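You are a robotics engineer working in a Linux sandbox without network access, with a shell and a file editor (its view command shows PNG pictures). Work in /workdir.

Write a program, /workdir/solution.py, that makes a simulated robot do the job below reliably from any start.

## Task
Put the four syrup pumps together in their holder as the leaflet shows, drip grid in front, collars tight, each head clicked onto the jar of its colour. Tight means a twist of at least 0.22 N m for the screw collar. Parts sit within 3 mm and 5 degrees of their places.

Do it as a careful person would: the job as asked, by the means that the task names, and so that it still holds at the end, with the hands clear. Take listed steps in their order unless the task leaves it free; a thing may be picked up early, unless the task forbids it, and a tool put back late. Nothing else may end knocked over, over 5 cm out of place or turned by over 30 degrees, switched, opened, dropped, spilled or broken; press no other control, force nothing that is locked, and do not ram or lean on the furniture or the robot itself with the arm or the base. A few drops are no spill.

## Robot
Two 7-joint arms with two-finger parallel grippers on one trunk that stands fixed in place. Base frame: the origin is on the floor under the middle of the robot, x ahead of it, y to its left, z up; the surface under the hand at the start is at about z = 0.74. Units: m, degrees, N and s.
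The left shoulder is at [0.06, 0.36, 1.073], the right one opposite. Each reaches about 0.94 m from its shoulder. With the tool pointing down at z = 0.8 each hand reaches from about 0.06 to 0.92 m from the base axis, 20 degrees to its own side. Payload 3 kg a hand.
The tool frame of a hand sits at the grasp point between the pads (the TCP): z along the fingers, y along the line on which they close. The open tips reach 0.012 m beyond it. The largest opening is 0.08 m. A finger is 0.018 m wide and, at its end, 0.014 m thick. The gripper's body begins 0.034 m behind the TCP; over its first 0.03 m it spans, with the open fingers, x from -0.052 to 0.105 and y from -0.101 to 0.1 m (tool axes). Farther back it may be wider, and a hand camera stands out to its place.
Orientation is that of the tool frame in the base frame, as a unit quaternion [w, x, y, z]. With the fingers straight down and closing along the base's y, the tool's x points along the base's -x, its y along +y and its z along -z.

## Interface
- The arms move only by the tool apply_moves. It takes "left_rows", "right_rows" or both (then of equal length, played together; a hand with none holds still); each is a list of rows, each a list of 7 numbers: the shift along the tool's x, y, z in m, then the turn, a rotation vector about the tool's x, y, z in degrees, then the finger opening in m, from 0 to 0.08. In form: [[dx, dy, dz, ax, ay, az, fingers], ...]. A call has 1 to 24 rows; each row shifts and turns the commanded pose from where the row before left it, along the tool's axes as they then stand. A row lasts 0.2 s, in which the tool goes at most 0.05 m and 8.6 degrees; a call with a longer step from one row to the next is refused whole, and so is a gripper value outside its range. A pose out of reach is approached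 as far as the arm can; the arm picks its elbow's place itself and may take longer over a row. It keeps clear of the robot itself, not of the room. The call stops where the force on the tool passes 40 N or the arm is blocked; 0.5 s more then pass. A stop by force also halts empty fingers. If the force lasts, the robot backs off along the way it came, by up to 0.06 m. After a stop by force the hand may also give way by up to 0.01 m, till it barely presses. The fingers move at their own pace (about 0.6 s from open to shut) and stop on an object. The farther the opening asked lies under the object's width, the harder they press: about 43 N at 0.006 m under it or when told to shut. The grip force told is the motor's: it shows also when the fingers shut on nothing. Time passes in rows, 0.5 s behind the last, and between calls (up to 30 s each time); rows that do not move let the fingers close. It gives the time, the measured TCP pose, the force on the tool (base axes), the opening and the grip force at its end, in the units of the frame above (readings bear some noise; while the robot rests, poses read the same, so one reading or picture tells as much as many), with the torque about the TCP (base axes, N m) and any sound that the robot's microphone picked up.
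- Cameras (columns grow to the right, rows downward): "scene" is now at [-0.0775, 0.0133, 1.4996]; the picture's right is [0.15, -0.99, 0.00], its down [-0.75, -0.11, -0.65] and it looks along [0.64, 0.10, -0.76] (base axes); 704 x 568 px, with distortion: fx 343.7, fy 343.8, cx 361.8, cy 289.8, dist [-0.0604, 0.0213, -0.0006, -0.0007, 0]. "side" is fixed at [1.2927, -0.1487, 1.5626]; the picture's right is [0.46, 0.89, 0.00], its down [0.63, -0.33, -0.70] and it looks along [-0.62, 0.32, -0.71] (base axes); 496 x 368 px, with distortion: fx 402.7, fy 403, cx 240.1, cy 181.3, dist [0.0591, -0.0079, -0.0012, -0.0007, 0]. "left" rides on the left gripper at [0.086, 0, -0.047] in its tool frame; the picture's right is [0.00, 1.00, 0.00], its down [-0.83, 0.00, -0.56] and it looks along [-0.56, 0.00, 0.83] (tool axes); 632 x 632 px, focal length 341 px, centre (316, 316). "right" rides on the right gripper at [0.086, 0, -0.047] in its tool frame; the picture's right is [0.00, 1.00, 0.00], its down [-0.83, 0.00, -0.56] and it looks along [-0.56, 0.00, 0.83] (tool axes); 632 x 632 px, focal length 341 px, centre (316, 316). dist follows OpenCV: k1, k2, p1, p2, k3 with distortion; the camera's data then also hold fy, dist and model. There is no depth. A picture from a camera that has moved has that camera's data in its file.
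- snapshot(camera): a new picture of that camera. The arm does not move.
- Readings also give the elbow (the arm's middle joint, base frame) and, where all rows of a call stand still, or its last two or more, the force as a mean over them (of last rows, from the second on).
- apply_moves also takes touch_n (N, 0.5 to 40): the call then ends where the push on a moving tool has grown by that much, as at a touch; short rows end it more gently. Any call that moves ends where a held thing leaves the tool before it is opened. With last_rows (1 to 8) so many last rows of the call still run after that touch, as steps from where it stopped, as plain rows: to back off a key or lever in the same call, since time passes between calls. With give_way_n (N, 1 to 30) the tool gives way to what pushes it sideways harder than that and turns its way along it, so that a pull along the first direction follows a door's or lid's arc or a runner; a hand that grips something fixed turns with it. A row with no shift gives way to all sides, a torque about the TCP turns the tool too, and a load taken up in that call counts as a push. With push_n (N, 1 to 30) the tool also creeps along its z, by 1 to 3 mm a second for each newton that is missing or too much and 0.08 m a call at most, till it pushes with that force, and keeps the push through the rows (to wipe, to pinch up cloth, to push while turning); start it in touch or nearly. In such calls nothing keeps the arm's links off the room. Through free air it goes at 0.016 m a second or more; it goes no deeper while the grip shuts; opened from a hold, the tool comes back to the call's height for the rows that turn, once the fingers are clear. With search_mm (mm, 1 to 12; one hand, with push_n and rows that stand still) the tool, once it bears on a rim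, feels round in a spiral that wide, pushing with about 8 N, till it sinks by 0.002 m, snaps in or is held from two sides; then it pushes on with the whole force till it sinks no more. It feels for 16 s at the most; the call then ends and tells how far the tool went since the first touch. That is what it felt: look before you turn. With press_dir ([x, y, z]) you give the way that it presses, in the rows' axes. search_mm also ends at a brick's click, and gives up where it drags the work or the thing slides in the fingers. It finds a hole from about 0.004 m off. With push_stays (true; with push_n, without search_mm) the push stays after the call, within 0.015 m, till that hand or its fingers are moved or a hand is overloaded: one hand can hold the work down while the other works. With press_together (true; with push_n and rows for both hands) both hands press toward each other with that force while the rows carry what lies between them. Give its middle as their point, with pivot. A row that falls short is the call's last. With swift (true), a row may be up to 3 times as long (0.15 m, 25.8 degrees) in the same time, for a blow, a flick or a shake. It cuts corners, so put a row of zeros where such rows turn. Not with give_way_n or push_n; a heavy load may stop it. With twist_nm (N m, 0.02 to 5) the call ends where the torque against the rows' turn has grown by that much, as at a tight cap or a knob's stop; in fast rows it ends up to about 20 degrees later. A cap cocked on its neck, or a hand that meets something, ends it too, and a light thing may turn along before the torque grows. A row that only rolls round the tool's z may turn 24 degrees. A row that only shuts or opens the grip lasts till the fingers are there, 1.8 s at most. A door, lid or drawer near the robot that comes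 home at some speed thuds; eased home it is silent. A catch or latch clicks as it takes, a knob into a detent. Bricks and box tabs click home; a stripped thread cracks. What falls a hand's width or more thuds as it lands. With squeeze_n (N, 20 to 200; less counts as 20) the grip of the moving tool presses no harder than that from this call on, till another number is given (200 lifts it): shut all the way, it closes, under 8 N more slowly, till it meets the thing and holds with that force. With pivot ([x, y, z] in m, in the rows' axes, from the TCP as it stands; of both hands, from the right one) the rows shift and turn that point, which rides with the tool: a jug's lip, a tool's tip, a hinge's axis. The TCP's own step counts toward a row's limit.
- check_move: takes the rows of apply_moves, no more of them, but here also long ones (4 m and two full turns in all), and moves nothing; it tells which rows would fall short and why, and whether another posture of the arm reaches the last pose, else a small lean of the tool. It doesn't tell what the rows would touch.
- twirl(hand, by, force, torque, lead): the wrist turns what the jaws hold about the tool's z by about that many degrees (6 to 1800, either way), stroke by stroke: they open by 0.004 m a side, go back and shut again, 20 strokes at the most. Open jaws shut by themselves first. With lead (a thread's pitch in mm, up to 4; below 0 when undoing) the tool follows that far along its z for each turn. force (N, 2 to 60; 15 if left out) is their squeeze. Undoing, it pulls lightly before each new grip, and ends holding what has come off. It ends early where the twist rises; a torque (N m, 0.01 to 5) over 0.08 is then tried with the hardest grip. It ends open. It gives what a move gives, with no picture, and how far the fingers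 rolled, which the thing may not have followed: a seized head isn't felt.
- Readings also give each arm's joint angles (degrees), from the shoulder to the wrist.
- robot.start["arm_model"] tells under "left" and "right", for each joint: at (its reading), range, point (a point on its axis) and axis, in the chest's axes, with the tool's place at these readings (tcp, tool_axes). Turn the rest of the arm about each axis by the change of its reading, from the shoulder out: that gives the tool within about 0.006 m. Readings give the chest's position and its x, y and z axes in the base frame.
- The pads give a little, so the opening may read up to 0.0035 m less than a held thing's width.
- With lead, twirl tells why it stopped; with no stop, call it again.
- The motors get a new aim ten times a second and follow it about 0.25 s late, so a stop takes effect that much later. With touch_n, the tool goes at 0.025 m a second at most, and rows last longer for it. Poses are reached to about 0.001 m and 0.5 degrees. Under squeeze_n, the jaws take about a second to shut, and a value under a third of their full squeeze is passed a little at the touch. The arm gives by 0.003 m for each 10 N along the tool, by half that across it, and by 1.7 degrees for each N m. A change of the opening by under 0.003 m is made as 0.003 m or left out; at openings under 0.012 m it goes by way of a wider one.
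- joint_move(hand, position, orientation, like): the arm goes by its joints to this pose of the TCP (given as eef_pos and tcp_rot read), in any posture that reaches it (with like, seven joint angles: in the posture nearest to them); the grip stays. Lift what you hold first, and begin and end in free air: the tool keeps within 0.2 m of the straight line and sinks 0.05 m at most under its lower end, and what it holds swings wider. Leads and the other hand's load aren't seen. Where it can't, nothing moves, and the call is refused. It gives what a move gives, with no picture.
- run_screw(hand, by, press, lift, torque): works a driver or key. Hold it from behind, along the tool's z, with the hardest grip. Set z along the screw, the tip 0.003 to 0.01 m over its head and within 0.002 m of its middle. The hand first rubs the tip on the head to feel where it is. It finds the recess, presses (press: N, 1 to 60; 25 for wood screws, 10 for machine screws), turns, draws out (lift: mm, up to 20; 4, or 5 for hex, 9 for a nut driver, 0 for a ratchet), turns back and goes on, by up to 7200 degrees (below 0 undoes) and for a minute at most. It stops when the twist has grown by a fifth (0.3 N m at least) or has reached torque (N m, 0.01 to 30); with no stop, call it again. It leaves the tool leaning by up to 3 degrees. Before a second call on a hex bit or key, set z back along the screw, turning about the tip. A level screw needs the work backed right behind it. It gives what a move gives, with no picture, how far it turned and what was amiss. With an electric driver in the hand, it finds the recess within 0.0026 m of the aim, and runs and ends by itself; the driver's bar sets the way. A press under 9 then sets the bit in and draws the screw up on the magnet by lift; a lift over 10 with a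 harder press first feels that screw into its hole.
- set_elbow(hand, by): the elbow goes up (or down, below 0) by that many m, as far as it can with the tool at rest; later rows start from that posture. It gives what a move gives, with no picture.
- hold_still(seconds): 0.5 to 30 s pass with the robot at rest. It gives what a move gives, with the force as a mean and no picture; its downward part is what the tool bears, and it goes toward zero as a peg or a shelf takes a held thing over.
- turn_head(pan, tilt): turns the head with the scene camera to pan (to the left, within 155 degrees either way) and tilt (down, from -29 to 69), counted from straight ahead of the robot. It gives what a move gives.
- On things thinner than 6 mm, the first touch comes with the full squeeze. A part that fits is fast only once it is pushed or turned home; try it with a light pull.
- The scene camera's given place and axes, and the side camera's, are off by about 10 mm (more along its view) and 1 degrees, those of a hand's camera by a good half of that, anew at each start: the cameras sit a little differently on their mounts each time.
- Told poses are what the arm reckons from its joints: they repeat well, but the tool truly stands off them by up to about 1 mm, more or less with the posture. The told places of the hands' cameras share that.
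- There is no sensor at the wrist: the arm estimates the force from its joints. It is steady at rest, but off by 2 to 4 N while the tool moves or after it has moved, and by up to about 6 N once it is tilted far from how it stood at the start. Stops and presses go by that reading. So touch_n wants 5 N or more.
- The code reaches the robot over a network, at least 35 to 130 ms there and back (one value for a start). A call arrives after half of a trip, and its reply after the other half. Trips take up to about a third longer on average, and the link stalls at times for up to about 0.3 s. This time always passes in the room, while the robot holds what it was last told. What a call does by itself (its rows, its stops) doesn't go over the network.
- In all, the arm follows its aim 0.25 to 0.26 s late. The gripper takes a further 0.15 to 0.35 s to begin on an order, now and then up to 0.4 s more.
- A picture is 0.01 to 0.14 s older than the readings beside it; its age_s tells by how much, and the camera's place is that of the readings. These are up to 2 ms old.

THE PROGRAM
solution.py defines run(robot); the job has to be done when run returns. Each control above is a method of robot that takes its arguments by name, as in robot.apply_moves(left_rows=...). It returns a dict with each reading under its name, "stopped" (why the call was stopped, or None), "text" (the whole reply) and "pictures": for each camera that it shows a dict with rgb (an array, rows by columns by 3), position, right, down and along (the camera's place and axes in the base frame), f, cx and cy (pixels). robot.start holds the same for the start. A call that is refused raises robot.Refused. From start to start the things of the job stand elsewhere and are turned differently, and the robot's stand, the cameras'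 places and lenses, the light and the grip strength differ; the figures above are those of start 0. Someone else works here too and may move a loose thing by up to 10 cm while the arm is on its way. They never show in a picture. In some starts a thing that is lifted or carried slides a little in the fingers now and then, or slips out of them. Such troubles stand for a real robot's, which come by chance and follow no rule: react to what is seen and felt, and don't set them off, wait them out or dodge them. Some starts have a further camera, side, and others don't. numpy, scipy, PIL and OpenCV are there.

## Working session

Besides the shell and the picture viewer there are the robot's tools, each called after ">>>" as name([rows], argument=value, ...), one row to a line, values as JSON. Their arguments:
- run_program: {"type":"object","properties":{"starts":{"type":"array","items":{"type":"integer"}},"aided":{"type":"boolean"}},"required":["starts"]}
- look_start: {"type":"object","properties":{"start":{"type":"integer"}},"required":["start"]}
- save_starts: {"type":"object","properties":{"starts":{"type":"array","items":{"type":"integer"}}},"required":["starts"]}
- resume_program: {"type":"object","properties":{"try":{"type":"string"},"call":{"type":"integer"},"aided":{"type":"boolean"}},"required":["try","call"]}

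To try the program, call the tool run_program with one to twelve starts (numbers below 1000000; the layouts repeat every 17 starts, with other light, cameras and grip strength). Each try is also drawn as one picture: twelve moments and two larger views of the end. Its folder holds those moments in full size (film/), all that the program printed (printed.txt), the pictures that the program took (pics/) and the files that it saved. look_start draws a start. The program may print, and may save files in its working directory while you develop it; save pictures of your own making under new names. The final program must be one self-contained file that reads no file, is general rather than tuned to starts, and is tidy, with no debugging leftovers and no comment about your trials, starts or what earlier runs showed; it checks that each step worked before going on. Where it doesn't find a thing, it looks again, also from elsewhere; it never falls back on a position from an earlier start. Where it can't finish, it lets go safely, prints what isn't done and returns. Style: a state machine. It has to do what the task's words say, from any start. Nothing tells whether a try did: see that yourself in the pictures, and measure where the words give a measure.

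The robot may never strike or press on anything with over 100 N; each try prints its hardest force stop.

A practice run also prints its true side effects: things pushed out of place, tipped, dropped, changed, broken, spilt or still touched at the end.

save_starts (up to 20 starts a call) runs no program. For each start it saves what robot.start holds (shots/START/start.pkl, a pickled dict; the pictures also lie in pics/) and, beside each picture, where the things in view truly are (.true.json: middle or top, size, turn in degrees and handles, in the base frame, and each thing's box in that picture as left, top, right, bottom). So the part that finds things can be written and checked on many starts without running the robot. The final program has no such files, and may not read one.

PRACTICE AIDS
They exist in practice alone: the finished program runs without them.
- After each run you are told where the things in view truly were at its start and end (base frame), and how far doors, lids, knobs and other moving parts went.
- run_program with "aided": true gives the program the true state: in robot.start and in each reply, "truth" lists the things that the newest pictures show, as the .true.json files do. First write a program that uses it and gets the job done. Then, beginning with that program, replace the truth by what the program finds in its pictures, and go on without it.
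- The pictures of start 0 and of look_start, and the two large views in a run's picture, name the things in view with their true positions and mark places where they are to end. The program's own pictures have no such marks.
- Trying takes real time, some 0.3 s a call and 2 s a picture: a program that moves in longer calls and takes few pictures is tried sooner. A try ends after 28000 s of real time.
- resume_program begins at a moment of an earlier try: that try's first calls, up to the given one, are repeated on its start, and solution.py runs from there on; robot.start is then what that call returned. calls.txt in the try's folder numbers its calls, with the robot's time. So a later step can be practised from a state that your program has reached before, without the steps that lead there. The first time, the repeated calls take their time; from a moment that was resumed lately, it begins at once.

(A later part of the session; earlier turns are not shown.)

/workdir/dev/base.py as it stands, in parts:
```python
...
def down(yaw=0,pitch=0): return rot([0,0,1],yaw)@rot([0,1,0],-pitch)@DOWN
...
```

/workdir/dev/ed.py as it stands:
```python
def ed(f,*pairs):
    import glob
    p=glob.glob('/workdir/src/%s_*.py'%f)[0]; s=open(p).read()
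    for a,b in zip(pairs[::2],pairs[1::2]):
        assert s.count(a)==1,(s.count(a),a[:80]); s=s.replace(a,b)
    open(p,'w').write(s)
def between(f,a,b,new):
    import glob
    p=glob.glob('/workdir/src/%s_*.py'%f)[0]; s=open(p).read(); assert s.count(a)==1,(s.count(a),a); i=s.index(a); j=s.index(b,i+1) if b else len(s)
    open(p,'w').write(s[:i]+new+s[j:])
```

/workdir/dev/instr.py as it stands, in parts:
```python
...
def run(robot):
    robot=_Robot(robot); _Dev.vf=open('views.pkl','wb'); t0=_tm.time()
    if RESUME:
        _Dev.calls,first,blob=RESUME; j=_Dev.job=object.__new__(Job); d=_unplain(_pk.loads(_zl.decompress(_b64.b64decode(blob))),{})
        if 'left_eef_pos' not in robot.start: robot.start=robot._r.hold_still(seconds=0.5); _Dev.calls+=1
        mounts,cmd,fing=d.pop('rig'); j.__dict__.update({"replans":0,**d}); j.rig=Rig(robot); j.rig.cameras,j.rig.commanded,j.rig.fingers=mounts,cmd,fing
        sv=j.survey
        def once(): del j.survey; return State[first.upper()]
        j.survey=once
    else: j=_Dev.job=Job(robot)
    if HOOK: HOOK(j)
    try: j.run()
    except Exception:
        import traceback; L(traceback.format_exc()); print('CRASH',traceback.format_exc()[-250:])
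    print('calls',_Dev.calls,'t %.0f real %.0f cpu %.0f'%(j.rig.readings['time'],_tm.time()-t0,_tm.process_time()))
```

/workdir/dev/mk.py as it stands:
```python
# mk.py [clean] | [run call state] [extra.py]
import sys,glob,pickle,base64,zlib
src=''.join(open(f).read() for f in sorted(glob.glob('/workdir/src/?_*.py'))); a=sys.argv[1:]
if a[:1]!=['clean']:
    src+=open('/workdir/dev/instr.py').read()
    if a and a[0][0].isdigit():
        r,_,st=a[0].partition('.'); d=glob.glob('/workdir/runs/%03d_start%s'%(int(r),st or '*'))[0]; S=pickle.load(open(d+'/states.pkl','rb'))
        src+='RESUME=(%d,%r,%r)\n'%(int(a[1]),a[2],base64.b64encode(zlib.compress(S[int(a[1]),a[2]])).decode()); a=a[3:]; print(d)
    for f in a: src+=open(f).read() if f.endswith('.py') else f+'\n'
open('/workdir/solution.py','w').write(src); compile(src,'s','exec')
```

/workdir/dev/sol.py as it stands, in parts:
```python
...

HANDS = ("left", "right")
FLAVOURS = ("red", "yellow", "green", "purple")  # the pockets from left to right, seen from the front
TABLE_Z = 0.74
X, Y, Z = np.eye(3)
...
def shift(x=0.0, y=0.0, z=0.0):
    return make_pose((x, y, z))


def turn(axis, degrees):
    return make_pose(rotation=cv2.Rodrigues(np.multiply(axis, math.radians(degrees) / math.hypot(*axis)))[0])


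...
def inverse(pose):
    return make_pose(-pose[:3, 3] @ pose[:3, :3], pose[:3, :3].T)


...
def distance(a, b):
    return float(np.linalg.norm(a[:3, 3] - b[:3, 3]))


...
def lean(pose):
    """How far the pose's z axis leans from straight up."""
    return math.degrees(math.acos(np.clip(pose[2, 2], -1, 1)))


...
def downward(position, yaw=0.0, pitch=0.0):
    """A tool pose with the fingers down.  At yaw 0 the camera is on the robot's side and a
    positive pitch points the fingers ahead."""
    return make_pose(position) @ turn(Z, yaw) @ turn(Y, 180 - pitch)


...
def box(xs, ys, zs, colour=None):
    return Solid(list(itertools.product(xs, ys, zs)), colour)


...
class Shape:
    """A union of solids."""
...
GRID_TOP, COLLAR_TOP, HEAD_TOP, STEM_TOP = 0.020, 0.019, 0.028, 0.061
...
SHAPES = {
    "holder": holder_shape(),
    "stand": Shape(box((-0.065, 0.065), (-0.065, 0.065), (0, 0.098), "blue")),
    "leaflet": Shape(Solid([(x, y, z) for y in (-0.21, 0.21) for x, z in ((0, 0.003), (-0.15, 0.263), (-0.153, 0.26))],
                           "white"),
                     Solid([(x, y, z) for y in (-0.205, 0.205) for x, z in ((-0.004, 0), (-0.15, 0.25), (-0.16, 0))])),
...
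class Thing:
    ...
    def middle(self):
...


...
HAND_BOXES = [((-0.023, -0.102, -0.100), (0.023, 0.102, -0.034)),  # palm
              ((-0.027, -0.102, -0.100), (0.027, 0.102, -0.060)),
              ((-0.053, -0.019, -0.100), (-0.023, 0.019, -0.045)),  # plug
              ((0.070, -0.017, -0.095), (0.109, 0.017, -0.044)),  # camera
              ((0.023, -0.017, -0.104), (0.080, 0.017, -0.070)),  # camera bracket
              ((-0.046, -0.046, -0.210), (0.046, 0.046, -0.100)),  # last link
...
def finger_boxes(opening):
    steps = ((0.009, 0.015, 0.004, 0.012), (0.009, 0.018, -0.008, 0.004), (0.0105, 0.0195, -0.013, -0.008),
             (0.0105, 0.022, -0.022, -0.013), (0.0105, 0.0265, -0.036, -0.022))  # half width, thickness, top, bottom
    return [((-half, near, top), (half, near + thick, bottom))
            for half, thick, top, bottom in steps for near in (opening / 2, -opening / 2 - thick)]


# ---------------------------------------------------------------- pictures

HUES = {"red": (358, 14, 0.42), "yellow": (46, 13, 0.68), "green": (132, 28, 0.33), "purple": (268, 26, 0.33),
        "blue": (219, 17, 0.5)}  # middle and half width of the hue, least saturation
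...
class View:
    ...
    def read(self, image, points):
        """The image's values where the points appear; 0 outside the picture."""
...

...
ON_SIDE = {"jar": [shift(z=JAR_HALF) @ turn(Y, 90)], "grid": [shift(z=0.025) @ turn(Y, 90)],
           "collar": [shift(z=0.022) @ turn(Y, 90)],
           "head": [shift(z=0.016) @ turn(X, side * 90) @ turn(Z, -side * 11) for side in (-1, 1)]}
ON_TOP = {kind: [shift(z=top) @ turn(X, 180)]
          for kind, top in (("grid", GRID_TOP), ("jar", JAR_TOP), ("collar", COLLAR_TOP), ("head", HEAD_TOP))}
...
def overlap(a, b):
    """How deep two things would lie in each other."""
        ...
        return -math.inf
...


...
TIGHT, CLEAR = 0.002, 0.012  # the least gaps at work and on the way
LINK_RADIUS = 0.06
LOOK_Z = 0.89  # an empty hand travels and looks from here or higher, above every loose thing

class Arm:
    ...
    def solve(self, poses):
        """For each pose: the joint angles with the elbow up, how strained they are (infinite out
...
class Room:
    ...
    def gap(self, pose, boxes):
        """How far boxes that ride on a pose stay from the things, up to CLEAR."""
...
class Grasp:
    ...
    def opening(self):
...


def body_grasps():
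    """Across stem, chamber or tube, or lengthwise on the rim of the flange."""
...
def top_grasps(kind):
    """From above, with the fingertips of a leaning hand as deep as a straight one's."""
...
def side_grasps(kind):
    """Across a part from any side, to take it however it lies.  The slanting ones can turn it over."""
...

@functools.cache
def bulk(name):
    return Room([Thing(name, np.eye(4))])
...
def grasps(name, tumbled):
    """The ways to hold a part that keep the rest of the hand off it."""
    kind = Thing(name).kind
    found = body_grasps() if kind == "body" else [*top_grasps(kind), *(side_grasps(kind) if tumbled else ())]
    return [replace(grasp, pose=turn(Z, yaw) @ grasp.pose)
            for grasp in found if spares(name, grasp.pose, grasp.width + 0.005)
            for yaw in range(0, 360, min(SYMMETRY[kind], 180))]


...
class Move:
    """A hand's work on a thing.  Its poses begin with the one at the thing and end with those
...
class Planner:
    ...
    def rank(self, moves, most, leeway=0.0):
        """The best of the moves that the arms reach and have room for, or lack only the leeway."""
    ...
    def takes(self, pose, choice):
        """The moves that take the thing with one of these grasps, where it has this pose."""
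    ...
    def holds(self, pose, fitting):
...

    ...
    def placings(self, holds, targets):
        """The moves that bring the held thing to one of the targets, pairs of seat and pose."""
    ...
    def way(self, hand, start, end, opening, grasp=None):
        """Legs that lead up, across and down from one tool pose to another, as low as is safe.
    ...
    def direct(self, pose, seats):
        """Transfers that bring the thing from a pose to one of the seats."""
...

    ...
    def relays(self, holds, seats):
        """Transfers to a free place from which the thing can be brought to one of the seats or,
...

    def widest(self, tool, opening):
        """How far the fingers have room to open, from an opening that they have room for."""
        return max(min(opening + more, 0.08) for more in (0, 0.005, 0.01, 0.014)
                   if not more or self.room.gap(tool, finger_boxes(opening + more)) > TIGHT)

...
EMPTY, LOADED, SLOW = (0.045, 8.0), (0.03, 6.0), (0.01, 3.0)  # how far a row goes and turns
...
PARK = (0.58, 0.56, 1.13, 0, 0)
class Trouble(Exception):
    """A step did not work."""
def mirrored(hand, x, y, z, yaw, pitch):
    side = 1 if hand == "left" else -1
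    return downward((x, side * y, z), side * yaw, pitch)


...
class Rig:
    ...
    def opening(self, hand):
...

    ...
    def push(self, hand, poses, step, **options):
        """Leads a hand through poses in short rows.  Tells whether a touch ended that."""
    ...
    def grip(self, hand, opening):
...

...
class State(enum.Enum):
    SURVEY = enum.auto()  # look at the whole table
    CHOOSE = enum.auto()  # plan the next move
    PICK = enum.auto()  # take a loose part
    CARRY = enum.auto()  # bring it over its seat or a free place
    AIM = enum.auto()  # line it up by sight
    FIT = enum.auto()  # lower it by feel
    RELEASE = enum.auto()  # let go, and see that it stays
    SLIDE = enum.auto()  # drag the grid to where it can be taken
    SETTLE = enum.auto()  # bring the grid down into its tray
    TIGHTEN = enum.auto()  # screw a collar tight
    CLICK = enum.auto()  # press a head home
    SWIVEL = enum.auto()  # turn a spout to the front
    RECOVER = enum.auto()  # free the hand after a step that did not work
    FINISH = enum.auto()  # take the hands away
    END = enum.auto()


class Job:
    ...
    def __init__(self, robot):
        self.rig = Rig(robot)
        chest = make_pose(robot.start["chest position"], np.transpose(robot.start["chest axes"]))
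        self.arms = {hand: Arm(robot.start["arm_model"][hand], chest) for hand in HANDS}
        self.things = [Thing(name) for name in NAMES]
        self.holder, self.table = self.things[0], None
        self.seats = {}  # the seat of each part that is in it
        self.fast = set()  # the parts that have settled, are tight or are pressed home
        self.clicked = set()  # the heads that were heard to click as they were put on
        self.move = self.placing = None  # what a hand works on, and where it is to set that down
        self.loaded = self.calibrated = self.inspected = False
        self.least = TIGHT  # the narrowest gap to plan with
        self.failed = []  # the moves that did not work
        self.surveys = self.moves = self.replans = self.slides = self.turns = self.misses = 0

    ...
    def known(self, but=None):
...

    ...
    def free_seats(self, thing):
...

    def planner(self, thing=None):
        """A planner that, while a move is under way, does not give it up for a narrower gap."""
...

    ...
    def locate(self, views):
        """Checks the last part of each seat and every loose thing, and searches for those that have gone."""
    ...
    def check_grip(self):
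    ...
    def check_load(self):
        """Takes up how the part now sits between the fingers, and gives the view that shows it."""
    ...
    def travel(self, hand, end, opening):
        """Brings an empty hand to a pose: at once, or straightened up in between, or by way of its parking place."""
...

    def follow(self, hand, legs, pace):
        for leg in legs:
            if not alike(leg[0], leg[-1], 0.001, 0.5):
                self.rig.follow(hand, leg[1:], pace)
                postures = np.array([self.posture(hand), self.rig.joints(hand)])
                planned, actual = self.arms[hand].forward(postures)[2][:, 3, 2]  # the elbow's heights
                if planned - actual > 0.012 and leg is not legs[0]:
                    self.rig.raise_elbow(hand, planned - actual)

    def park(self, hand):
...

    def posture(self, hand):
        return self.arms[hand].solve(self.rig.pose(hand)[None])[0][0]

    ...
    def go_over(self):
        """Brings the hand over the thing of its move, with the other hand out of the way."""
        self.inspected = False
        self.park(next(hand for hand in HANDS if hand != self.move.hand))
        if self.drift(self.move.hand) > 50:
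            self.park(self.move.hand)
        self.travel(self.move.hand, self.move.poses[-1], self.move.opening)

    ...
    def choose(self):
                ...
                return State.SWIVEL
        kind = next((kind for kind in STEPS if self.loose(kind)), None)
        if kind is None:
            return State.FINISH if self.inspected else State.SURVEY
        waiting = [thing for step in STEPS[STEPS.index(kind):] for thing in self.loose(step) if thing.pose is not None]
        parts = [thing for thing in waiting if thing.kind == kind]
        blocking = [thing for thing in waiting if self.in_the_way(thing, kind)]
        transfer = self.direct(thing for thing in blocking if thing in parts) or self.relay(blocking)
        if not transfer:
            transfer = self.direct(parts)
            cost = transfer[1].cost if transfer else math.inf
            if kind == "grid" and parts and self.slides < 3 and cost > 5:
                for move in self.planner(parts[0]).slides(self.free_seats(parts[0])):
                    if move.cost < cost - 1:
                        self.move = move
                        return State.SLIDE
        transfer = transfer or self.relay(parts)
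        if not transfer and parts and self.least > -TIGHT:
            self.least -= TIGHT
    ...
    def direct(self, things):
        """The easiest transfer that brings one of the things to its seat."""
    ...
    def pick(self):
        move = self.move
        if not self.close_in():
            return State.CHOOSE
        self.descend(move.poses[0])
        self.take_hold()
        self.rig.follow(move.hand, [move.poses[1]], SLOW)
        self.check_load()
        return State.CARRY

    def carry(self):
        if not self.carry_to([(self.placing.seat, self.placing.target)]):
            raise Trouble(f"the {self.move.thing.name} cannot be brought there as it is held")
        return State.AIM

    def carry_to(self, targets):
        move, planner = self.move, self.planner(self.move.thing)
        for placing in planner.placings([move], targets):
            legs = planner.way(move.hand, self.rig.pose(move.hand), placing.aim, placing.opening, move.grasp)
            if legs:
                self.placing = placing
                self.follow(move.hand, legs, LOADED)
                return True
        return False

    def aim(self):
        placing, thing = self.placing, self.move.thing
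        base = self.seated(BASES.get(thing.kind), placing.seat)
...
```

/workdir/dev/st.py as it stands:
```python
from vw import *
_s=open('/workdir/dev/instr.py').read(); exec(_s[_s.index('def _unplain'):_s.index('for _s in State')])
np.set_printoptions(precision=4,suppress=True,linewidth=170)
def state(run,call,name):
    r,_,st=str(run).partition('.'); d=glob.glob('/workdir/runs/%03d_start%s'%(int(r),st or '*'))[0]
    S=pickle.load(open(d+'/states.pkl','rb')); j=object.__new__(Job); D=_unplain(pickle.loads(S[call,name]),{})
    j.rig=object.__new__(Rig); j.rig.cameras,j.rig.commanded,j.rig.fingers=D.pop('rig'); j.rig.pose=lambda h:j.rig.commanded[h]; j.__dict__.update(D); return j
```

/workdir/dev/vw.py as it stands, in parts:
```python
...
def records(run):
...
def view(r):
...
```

```bash
cd /workdir/dev; cat > /tmp/e.py <<'EOF'
from ed import *
ed('e','''@functools.cache
def bulk(name):''','''def deep_grasps():
    """Across the grid from one of its long faces, so far off its middle that the other hand finds room."""
    for roll, aside, pitch in itertools.product(range(0, 360, 90), (-0.04, 0.04), range(-20, 21, 10)):
        width, back = (GRID_TOP, 0.017) if roll % 180 else (0.05, 0.008)
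        pose = shift(0, aside, GRID_TOP / 2) @ turn(Y, roll) @ downward((0, 0, back), 90, pitch)
        yield Grasp(pose, width, abs(pitch) / 30, False)


@functools.cache
def bulk(name):''',
'''    found = body_grasps() if kind == "body" else [*top_grasps(kind), *(side_grasps(kind) if tumbled else ())]
''','''    found = list(body_grasps() if kind == "body" else top_grasps(kind))
    if tumbled:
        found += deep_grasps() if kind == "grid" else side_grasps(kind)
''',
'''    def widest(self, tool, opening):''','''    def handovers(self, seats):
        """Triples of moves that turn the grid over: one hand takes it and holds it out on end, the
        other takes it by its top and lays it down."""
        def reaching(hand, pairs):
            tools = [(pose @ grasp.pose, grasp) for pose, grasp in pairs]
            return self.rank([Move(hand, [tool, tool, tool @ shift(z=-0.07)], 0.08, tool[2, 3], self.thing, grasp)
                              for tool, grasp in tools if SIDES[hand] * tool[1, 2] < -0.5], 12)

        tops = [grasp for grasp in grasps("grid", True) if not grasp.fitting and lean(grasp.pose) > 179]
        places = [shift(x, 0, z) @ turn(Z, yaw) @ turn(X, end) for x in (0.45, 0.55, 0.65) for z in (0.98, 1.08)
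                  for yaw in range(0, 360, 45) for end in (-90, 90)]
        for hold in self.holds(self.thing.pose, False)[:12]:
            for offer in reaching(hold.hand, [(place, hold.grasp) for place in places]):
                if self.way(hold.hand, hold.poses[1], offer.poses[0], hold.opening, hold.grasp):
                    place = offer.poses[0] @ inverse(hold.grasp.pose)
                    beside = [(place, top) for top in tops if distance(top.pose, hold.grasp.pose) > 0.07]
                    for take, placing in self.relays(reaching(OTHER[hold.hand], beside), seats):
                        yield hold, take, placing

    def widest(self, tool, opening):''')
ed('a','''HANDS = ("left", "right")
''','''HANDS = ("left", "right")
SIDES, OTHER = dict(zip(HANDS, (1, -1))), dict(zip(HANDS, HANDS[::-1]))
''')
ed('f','''    side = 1 if hand == "left" else -1
    return downward((x, side * y, z), side * yaw, pitch)''','''    return downward((x, SIDES[hand] * y, z), SIDES[hand] * yaw, pitch)''')
ed('g','''    CARRY = enum.auto()''','''    HAND_OVER = enum.auto()  # turn the grid over by passing it to the other hand
    CARRY = enum.auto()''',
'''        self.loaded = self.calibrated''','''        self.taking = None  # how the other hand is to take it over on the way
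        self.loaded = self.calibrated''',
'''        self.park(next(hand for hand in HANDS if hand != self.move.hand))
''','''        self.park(OTHER[self.move.hand])
''',
'''        if not transfer:
            transfer = self.direct(parts)
''','''        if not transfer and kind == "grid" and parts and lean(parts[0].pose) > 45:
            for self.move, self.taking, self.placing in self.planner(parts[0]).handovers(self.free_seats(parts[0])):
                return State.PICK
        elif not transfer:
            transfer = self.direct(parts)
''',
'''        self.check_load()
        return State.CARRY

''','''        self.check_load()
        return State.CARRY if self.placing.hand == move.hand else State.HAND_OVER

    def hand_over(self):
        giving, taking, grid = self.move, self.taking, self.move.thing
        grid.pose = taking.poses[0] @ inverse(taking.grasp.pose)
        if not self.bring(grid.pose @ giving.grasp.pose, giving.opening):
            raise Trouble("the grid cannot be held out")
        self.check_grip()
        self.travel(taking.hand, taking.poses[-1], taking.opening)
        self.rig.push(taking.hand, taking.poses[:1], 0.004, touch_n=8)
        self.rig.grip(taking.hand, 0)
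        taken = abs(self.rig.opening(taking.hand) - taking.grasp.width) < 0.004
        self.move = taking if taken else giving
        self.step_aside(OTHER[self.move.hand])
        if not taken:
            raise Trouble("the other hand gets no hold of the grid")
        return State.CARRY

''',
'''        move, planner = self.move, self.planner(self.move.thing)
        for placing in planner.placings([move], targets):
            legs = planner.way(move.hand, self.rig.pose(move.hand), placing.aim, placing.opening, move.grasp)
            if legs:
                self.placing = placing
                self.follow(move.hand, legs, LOADED)
                return True
        return False
''','''        for placing in self.planner(self.move.thing).placings([self.move], targets):
            if self.bring(placing.aim, placing.opening):
                self.placing = placing
                return True
        return False
''',
'''    def follow(self, hand, legs, pace):''','''    def bring(self, end, opening):
        """Brings the loaded hand to a pose.  Tells whether there is a free way."""
        move = self.move
        legs = self.planner(move.thing).way(move.hand, self.rig.pose(move.hand), end, opening, move.grasp)
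        self.follow(move.hand, legs or [], LOADED)
        return bool(legs)

    def follow(self, hand, legs, pace):''',
'''    def posture(self, hand):''','''    def step_aside(self, hand):
        """Takes a hand off what the other one holds."""
        self.rig.grip(hand, 0.08)
        self.rig.follow(hand, [self.rig.pose(hand) @ shift(z=-0.07)], SLOW)
        self.park(hand)

    def posture(self, hand):''')
s=open('instr.py').read()
s=s.replace("j.rig.cameras,j.rig.commanded,j.rig.fingers=mounts,cmd,fing","j.rig.cameras,j.rig.commanded,j.rig.fingers={h:m if isinstance(m,tuple) else (m,np.ones(3)) for h,m in mounts.items()},cmd,fing")
open('instr.py','w').write(s)
EOF
PYTHONPATH=. python /tmp/e.py; cat off.py | head -20; cat > g8.py <<'EOF'
from st import *
j=state('43.67',145,'survey'); V=[view(r) for r in records('43.67') if 145<r['call']<=183]; t0=time.time(); j.locate(V)
g=next(t for t in j.things if t.kind=='grid'); print(g.pose,time.time()-t0); base=g.pose
for P in (base, base@ON_TOP['grid'][0]@shift(0.01)@ON_SIDE['grid'][0], base@ON_TOP['grid'][0]@turn(Z,180)@ON_SIDE['grid'][0]):
    g.pose=P; t0=time.time(); j.move=None
    st=j.choose(); print(st,round(time.time()-t0))
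    if st is State.PICK:
        m,t,p=j.move,j.taking,j.placing; place=t.poses[0]@inverse(t.grasp.pose); tool=place@m.grasp.pose
        print(m.hand,m.poses[0][:3,3],m.cost,'offer',tool[:3,3],tool[:3,2],tool[:3,0],np.degrees(j.arms[m.hand].solve(tool[None])[0]).round())
        tool=t.poses[0]; print(t.hand,t.cost,tool[:3,3],tool[:3,2],tool[:3,0],np.degrees(j.arms[t.hand].solve(tool[None])[0]).round(),'place',p.target[:3,3],p.cost)
        g.pose=place
        for h,e in ((t.hand,t.poses[-1]),(m.hand,place@m.grasp.pose@shift(z=-0.07))): print(bool(j.planner().way(h,mirrored(h,*PARK),e,0.08)),end=' ')
        print()
EOF
python g8.py
```

```text
import sys,glob,pickle,time,json,importlib,os
sys.path.insert(0,'/workdir/dev')
import numpy as np, cv2
from data import views as rawviews, sheet, truth
src=''.join(open(f).read() for f in sorted(glob.glob('/workdir/src/?_*.py')))
open('/workdir/dev/sol.py','w').write(src)
from sol import *
import sol
def qpose(st,h): return make_pose(st[h+'_eef_pos'],Rotation.from_quat(st[h+'_tcp_rot'],scalar_first=True).as_matrix())
def loadviews(s,cal=True):
    L=rawviews(f'/workdir/ds/s{s}.pkl'); mounts={}
    V=[View(p,p['hand'],qpose(p['state'],p['hand']),p['state'][p['hand']+'_opening'],mounts) for p in L]
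    if cal:
        if os.path.exists(f'/workdir/ds/m{s}.pkl'): mounts.update(pickle.load(open(f'/workdir/ds/m{s}.pkl','rb')))
        else:
            c,r=pickle.load(open(f'/workdir/ds/c{s}.pkl','rb'))
            for i in (0,1): mounts[V[i].hand]=inverse(V[i].told)@make_pose(c[i],r[i])
        for v in V: v.update()
    return V,mounts
COL={'straw':'red','pinea':'yellow','mint ':'green','grape':'purple'}
[[ 1.     -0.0086 -0.      0.7538]
 [-0.0086 -1.     -0.     -0.0716]
 [ 0.      0.     -1.      0.76  ]
 [ 0.      0.      0.      1.    ]] 7.759511470794678
State.CHOOSE 3
State.CHOOSE 3
State.PICK 28
right [ 0.7435 -0.1115  0.782 ] 0.14108607545986476 offer [ 0.4691 -0.0049  1.02  ] [-0.7071  0.7071 -0.    ] [-0.  0.  1.] [[ 12.  28.   7. 109.  68. 106.  40.]]
left 2.9530683619854683 [0.4627 0.0127 0.94  ] [-0.7071 -0.7071 -0.    ] [-0.  0.  1.] [[ 11.  36.   8. 109.  64. 102.  34.]] place [0.52 0.32 0.74] 3.830573761023573
True True 
```

```bash
cd /workdir/dev; cat > g9.py <<'EOF'
from st import *
j=state('43.67',183,'choose'); g=next(t for t in j.things if t.kind=='grid'); g.pose=g.pose@ON_TOP['grid'][0]; j.move=None
P=j.planner(g); G=grasps('grid',True); print(len(G),sum(not x.fitting for x in G)); T=P.takes(g.pose,G); print(len(T),len(P.rank(T,50)),len(P.rank(T,50,0.01)))
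for m in P.rank(T,5,0.01): print(m.hand,m.poses[0][:3,3],m.cost,m.opening,P.room.gap(m.poses[0],HAND_BOXES+finger_boxes(m.opening)))
print(inverse(j.holder.pose)@g.pose)
print([(t.name,t.middle.round(2)) for t in j.known() if overlap(t,g)>-0.04])
EOF
python g9.py
```

```text
824 68
36 0 9
right [ 0.7548 -0.0317  0.758 ] 8.416628841400208 0.064 -0.004333295
left [ 0.7548 -0.0317  0.758 ] 9.06021381783056 0.064 -0.004333295
left [ 0.7548 -0.0317  0.758 ] 9.710737314238 0.064 -0.0052520856
right [ 0.7548 -0.0317  0.758 ] 9.727406276621297 0.064 -0.0052520856
left [ 0.7548 -0.0317  0.758 ] 10.309475133669524 0.064 -0.0052520856
[[-1.      0.0089  0.     -0.0984]
 [ 0.0089  1.      0.      0.0225]
 [ 0.      0.     -1.      0.02  ]
 [ 0.      0.      0.      1.    ]]
[('holder', array([ 0.62, -0.05,  0.76])), ('leaflet', array([ 0.89, -0.1 ,  0.87])), ('yellow jar', array([0.72, 0.15, 0.79])), ('grid', array([ 0.75, -0.07,  0.75]))]
```

```bash
cd /workdir/dev; cat > /tmp/e.py <<'EOF'
from ed import *
between('e','def deep_grasps():','@functools.cache','''def face_grasps():
    """The grid's top grasps, also deeper, on each of its four long faces."""
    for grasp, roll, deeper in itertools.product(top_grasps("grid"), range(0, 360, 90), (0, 0.006)):
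        width, height = (GRID_TOP, grasp.width) if roll % 180 else (grasp.width, GRID_TOP)
        pose = shift(z=GRID_TOP / 2) @ turn(Y, roll) @ shift(z=height / 2 - GRID_TOP - deeper) @ grasp.pose
        yield replace(grasp, pose=pose, width=width, cost=grasp.cost + 1.5 * (not deeper), fitting=False)


''')
ed('e','deep_grasps()','face_grasps()',
'''            for offer in reaching(hold.hand, [(place, hold.grasp) for place in places]):
''','''            beside = [top for top in tops if bulk("hand").gap(inverse(hold.grasp.pose) @ top.pose, OPEN_HAND) >= CLEAR]
            for offer in reaching(hold.hand, places, [hold.grasp]):
''',
'''                    beside = [(place, top) for top in tops if distance(top.pose, hold.grasp.pose) > 0.07]
''','',
'reaching(OTHER[hold.hand], beside)','reaching(OTHER[hold.hand], [place], beside)',
'''        def reaching(hand, pairs):
            tools = [(pose @ grasp.pose, grasp) for pose, grasp in pairs]
            return self.rank([Move(hand, [tool, tool, tool @ shift(z=-0.07)], 0.08, tool[2, 3], self.thing, grasp)
''','''        def reaching(hand, poses, choice):
            tools = [(pose @ grasp.pose, grasp) for pose in poses for grasp in choice]
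            return self.rank([Move(hand, [tool, tool, tool @ shift(z=-0.07)], 0.08, grasp.cost, self.thing, grasp)
''')
ed('a','''            for half, thick, top, bottom in steps for near in (opening / 2, -opening / 2 - thick)]
''','''            for half, thick, top, bottom in steps for near in (opening / 2, -opening / 2 - thick)]


OPEN_HAND = HAND_BOXES + finger_boxes(0.08)
SHAPES["hand"] = Shape(*(box(*np.transpose(corners)) for corners in OPEN_HAND))
''')
EOF
PYTHONPATH=. python /tmp/e.py; python g8.py
```

```text
[[ 1.     -0.0086 -0.      0.7538]
 [-0.0086 -1.     -0.     -0.0716]
 [ 0.      0.     -1.      0.76  ]
 [ 0.      0.      0.      1.    ]] 10.976496458053589
State.PICK 10
right [ 0.7538 -0.0716  0.762 ] 4.261595117678702 offer [ 0.6514 -0.0014  0.98  ] [-0.5736  0.8192  0.    ] [-0.  0. -1.] [[   3.   56.   16.   70.   66.  101. -125.]]
left 6.53563571588105 [0.6366 0.0134 1.04  ] [ 0.7071 -0.7071 -0.    ] [ 0. -0.  1.] [[ 22.  13.   6. 126. 157.  51.  14.]] place [0.52 0.32 0.74] 6.897720162105207
True True 
State.PICK 11
left [ 0.7741 -0.0417  0.7874] 4.003046656641131 offer [0.5729 0.0088 1.05  ] [-0.5649 -0.8067  0.1736] [-0.0996 -0.1422 -0.9848] [[   4.   39.   12.   95.   77.  108. -131.]]
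right 3.61425950281162 [ 0.5634 -0.0134  1.14  ] [-0.7071  0.7071 -0.    ] [-0.  0.  1.] [[  7.  32.   9.  86.  70. 114.  59.]] place [0.52 0.32 0.74] 4.047426334403584
True True 
State.PICK 35
right [ 0.7438 -0.0715  0.7904] 0.37831169356900396 offer [ 0.475  -0.0109  1.08  ] [-0.6964  0.6964 -0.1736] [-0.1228  0.1228  0.9848] [[ 14.  19.   5. 109.  64. 103.  47.]]
left 4.288613869247954 [0.4634 0.0134 0.99  ] [-0.7071 -0.7071  0.    ] [-0. -0. -1.] [[  11.   30.    7.  110.   66.  104. -143.]] place [0.52 0.32 0.74] 5.447299779085134
True True 
```

```bash
cd /workdir/dev; cat > /tmp/e.py <<'EOF'
from ed import *
between('e','        def reaching(hand, poses, choice):','    def widest(','''        def reaching(hand, places, choice):
            tools = [(place @ grasp.pose, cost + grasp.cost, grasp) for place, cost in places for grasp in choice]
            return self.rank([Move(hand, [tool, tool, tool @ STAND_OFF], 0.08, cost, self.thing, grasp)
                              for tool, cost, grasp in tools if SIDES[hand] * tool[1, 2] < -0.5], 36)

        tops = [grasp for grasp in grasps("grid", True) if not grasp.fitting and lean(grasp.pose) > 179]
        on_end = [(shift(x, 0, z) @ turn(Z, yaw) @ turn(X, end), 5 * z) for x in (0.45, 0.55, 0.65)
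                  for z in (0.98, 1.08) for yaw in range(0, 360, 45) for end in (-90, 90)]
        for hold in self.holds(self.thing.pose, False)[:12]:
            back = inverse(hold.grasp.pose)
            offers = [(offer.poses[0] @ back, offer.cost) for offer in reaching(hold.hand, on_end, [hold.grasp])
                      if self.way(hold.hand, hold.poses[1], offer.poses[0], hold.opening, hold.grasp)]
            beside = [top for top in tops if bulk("hand").gap(back @ top.pose, OPEN_HAND) >= CLEAR]
            for taking, placing in self.relays(reaching(OTHER[hold.hand], offers, beside), seats):
                yield hold, taking, placing

''')
ed('e','''LOOK_Z = 0.89''','''STAND_OFF = shift(z=-0.07)  # takes the fingers off what the other hand holds
LOOK_Z = 0.89''')
ed('g','self.rig.pose(hand) @ shift(z=-0.07)','self.rig.pose(hand) @ STAND_OFF')
EOF
PYTHONPATH=. python /tmp/e.py; python g8.py
```

```text
[[ 1.     -0.0086 -0.      0.7538]
 [-0.0086 -1.     -0.     -0.0716]
 [ 0.      0.     -1.      0.76  ]
 [ 0.      0.      0.      1.    ]] 8.27826714515686
State.PICK 12
right [ 0.7538 -0.0716  0.762 ] 4.261595117678702 offer [ 0.65  -0.002  0.98 ] [0.1736 0.9848 0.    ] [ 0.  0. -1.] [[   6.   31.   13.  112.  109.   68. -147.]]
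left 14.404593336790699 [0.65  0.019 0.95 ] [-0. -1. -0.] [-0. -0.  1.] [[  1.  38.  15. 106.  95.  75.  36.]] place [0.52 0.32 0.74] 15.160228074787952
True True 
State.PICK 11
left [ 0.7741 -0.0417  0.7874] 4.003046656641131 offer [0.5729 0.0088 0.95  ] [-0.5649 -0.8067  0.1736] [-0.0996 -0.1422 -0.9848] [[   2.   50.   14.   91.   72.  104. -138.]]
right 14.000546857592951 [ 0.5634 -0.0134  1.04  ] [-0.7071  0.7071 -0.    ] [-0.  0.  1.] [[  6.  40.  10.  87.  66. 110.  50.]] place [0.52 0.32 0.74] 14.399409908904566
True True 
State.PICK 14
right [ 0.7438 -0.0715  0.789 ] 3.729956764903773e-09 offer [ 0.626  -0.0099  1.08  ] [0.7071 0.7071 0.    ] [ 0.  0. -1.] [[  28.    8.    1.  126.  157.   47. -164.]]
left 17.25771946745393 [0.6366 0.0134 1.17  ] [ 0.7071 -0.7071 -0.    ] [ 0. -0.  1.] [[ 29.   2.   0. 120. 152.  36.  24.]] place [0.52 0.32 0.74] 18.668160795625006
True True 
```

```bash
cd /workdir/dev; cat > /tmp/e.py <<'EOF'
from ed import *
ed('e','''        tops = [grasp for grasp in grasps("grid", True) if not grasp.fitting and lean(grasp.pose) > 179]
''','''        tops = [Grasp(downward((0, aside, GRID_TOP - 0.001), yaw), 0.05, 25 * abs(aside), False)
                for aside in np.arange(-0.1, 0.11, 0.02) for yaw in (-90, 90)]
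''','on each of its four long faces','on its other long faces','itertools.product(top_grasps("grid"), range(0, 360, 90)','itertools.product(top_grasps("grid"), (90, 180, 270)')
EOF
PYTHONPATH=. python /tmp/e.py; python g8.py
```

```text
[[ 1.     -0.0086 -0.      0.7538]
 [-0.0086 -1.     -0.     -0.0716]
 [ 0.      0.     -1.      0.76  ]
 [ 0.      0.      0.      1.    ]] 11.24346137046814
State.PICK 14
right [ 0.7538 -0.0716  0.762 ] 4.261595117678702 offer [ 0.65  -0.002  0.98 ] [0.1736 0.9848 0.    ] [ 0.  0. -1.] [[   6.   31.   13.  112.  109.   68. -147.]]
left 14.648597509388471 [0.65  0.019 0.94 ] [-0. -1. -0.] [-0. -0.  1.] [[  1.  39.  16. 105.  95.  74.  35.]] place [0.52 0.32 0.74] 15.45668523274667
True True 
State.PICK 13
left [ 0.7741 -0.0417  0.7874] 4.003046656641131 offer [0.5729 0.0088 0.95  ] [-0.5649 -0.8067  0.1736] [-0.0996 -0.1422 -0.9848] [[   2.   50.   14.   91.   72.  104. -138.]]
right 14.000546857592951 [ 0.5634 -0.0134  1.04  ] [-0.7071  0.7071 -0.    ] [-0.  0.  1.] [[  6.  40.  10.  87.  66. 110.  50.]] place [0.52 0.32 0.74] 14.399409908904566
True True 
State.PICK 10
right [ 0.7438 -0.0715  0.789 ] 3.729956764903773e-09 offer [ 0.626  -0.0099  1.08  ] [0.7071 0.7071 0.    ] [ 0.  0. -1.] [[  28.    8.    1.  126.  157.   47. -164.]]
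left 17.056366680922025 [0.6366 0.0134 1.16  ] [ 0.7071 -0.7071 -0.    ] [ 0. -0.  1.] [[ 29.   3.   0. 121. 152.  37.  23.]] place [0.52 0.32 0.74] 18.34721192235436
True True 
```

```bash
cd /workdir/dev; cat > /tmp/e.py <<'EOF'
from ed import *
ed('e','''            for taking, placing in self.relays(reaching(OTHER[hold.hand], offers, beside), seats):
''','''            for taking, placing in itertools.islice(self.relays(reaching(OTHER[hold.hand], offers, beside), seats), 1):
''')
ed('g','''            for self.move, self.taking, self.placing in self.planner(parts[0]).handovers(self.free_seats(parts[0])):
                return State.PICK
''','''            found = itertools.islice(self.planner(parts[0]).handovers(self.free_seats(parts[0])), 4)
            for self.move, self.taking, self.placing in sorted(found, key=lambda moves: moves[0].cost + moves[2].cost):
                return State.PICK
''')
EOF
PYTHONPATH=. python /tmp/e.py; python g8.py; awk 'length>120' ../src/*.py; python mk.py 43.67 145 survey 'STOP=lambda s,n,r: n=="settle"'; python smoke.py
```

```text
[[ 1.     -0.0086 -0.      0.7538]
 [-0.0086 -1.     -0.     -0.0716]
 [ 0.      0.     -1.      0.76  ]
 [ 0.      0.      0.      1.    ]] 8.029335975646973
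State.PICK 32
right [ 0.7538 -0.0716  0.762 ] 4.261595117678702 offer [ 0.65  -0.002  0.98 ] [0.1736 0.9848 0.    ] [ 0.  0. -1.] [[   6.   31.   13.  112.  109.   68. -147.]]
left 14.648597509388471 [0.65  0.019 0.94 ] [-0. -1. -0.] [-0. -0.  1.] [[  1.  39.  16. 105.  95.  74.  35.]] place [0.52 0.32 0.74] 15.45668523274667
True True 
State.PICK 28
left [ 0.7738 -0.0717  0.7874] 4.115165653825455 offer [0.5729 0.0088 0.98  ] [-0.5649 -0.8067  0.1736] [-0.0996 -0.1422 -0.9848] [[   3.   46.   14.   92.   74.  105. -136.]]
right 13.39687995496659 [ 0.5634 -0.0134  1.06  ] [-0.7071  0.7071 -0.    ] [-0.  0.  1.] [[  7.  38.  10.  88.  67. 111.  52.]] place [0.52 0.32 0.74] 13.708344722952543
True True 
State.PICK 32
right [ 0.7438 -0.0715  0.7904] 0.37831169356900396 offer [ 0.475  -0.0109  1.08  ] [-0.6964  0.6964 -0.1736] [-0.1228  0.1228  0.9848] [[ 14.  19.   5. 109.  64. 103.  47.]]
left 11.5205698598269 [0.4634 0.0134 1.    ] [-0.7071 -0.7071  0.    ] [-0. -0. -1.] [[  11.   29.    7.  111.   66.  105. -142.]] place [0.52 0.32 0.74] 11.84115943201613
True True 
/workdir/runs/043_start67
smoke ok
```

>>> resume_program(try="runs/043_start67", call=145)

```text
start 67: the program ran to its end; ended at 639 s after 192 calls; force stops 0; side effects: none; picture: runs/044_start67/film.png
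truly, at the start (base frame, m): drip grid middle [0.734, -0.085, 0.75], turned -89.0 degrees; strawberry syrup jar middle [0.831, 0.186, 0.792], turned -11.0 degrees; pump body middle [0.443, -0.326, 0.752], turned -149.0 degrees; pineapple syrup jar middle [0.715, 0.15, 0.792], turned -65.0 degrees; pump body middle [0.463, -0.118, 0.753], turned -80.0 degrees; mint syrup jar middle [0.754, 0.313, 0.792], turned -83.0 degrees; pump body middle [0.609, -0.588, 0.755], turned -175.0 degrees; grape syrup jar middle [0.671, 0.234, 0.792], turned -95.0 degrees; pump body middle [0.432, -0.542, 0.752], turned -158.0 degrees; screw collar middle [0.534, -0.286, 0.749], turned -27.0 degrees; red pump head middle [0.447, 0.175, 0.754], turned -82.0 degrees; screw collar middle [0.558, -0.374, 0.749], turned 41.0 degrees; yellow pump head middle [0.563, 0.393, 0.754], turned -33.0 degrees; screw collar middle [0.606, -0.506, 0.749], turned -102.0 degrees; green pump head middle [0.519, 0.083, 0.754], turned -115.0 degrees; screw collar middle [0.723, -0.51, 0.749], turned -83.0 degrees
truly, at the end (base frame, m): drip grid middle [0.584, -0.051, 0.754], turned -90.0 degrees; strawberry syrup jar middle [0.831, 0.186, 0.792], turned -11.0 degrees; pump body middle [0.443, -0.326, 0.752], turned -149.0 degrees; pineapple syrup jar middle [0.715, 0.15, 0.792], turned -65.0 degrees; pump body middle [0.463, -0.118, 0.753], turned -80.0 degrees; mint syrup jar middle [0.754, 0.313, 0.792], turned -83.0 degrees; pump body middle [0.594, -0.591, 0.753], turned -148.0 degrees; grape syrup jar middle [0.671, 0.234, 0.792], turned -95.0 degrees; pump body middle [0.432, -0.542, 0.752], turned -158.0 degrees; screw collar middle [0.534, -0.286, 0.749], turned -27.0 degrees; red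 pump head middle [0.447, 0.175, 0.754], turned -82.0 degrees; screw collar middle [0.558, -0.374, 0.749], turned 41.0 degrees; yellow pump head middle [0.563, 0.393, 0.754], turned -33.0 degrees; screw collar middle [0.606, -0.506, 0.749], turned -102.0 degrees; green pump head middle [0.459, 0.041, 0.754], turned -110.0 degrees; screw collar middle [0.723, -0.51, 0.749], turned -83.0 degrees
pick: the grid is not seen between the fingers
dev stop
Not done: red jar not fitted, yellow jar not fitted, green jar not fitted, purple jar not fitted, body not fitted, body not fitted, body not fitted, body not fitted, collar not fitted, collar not fitted, collar not fitted, collar not fitted, red head not fitted, yellow head not fitted, green head not fitted, purple head not fitted
calls 337 t 639 real 511 cpu 73
```

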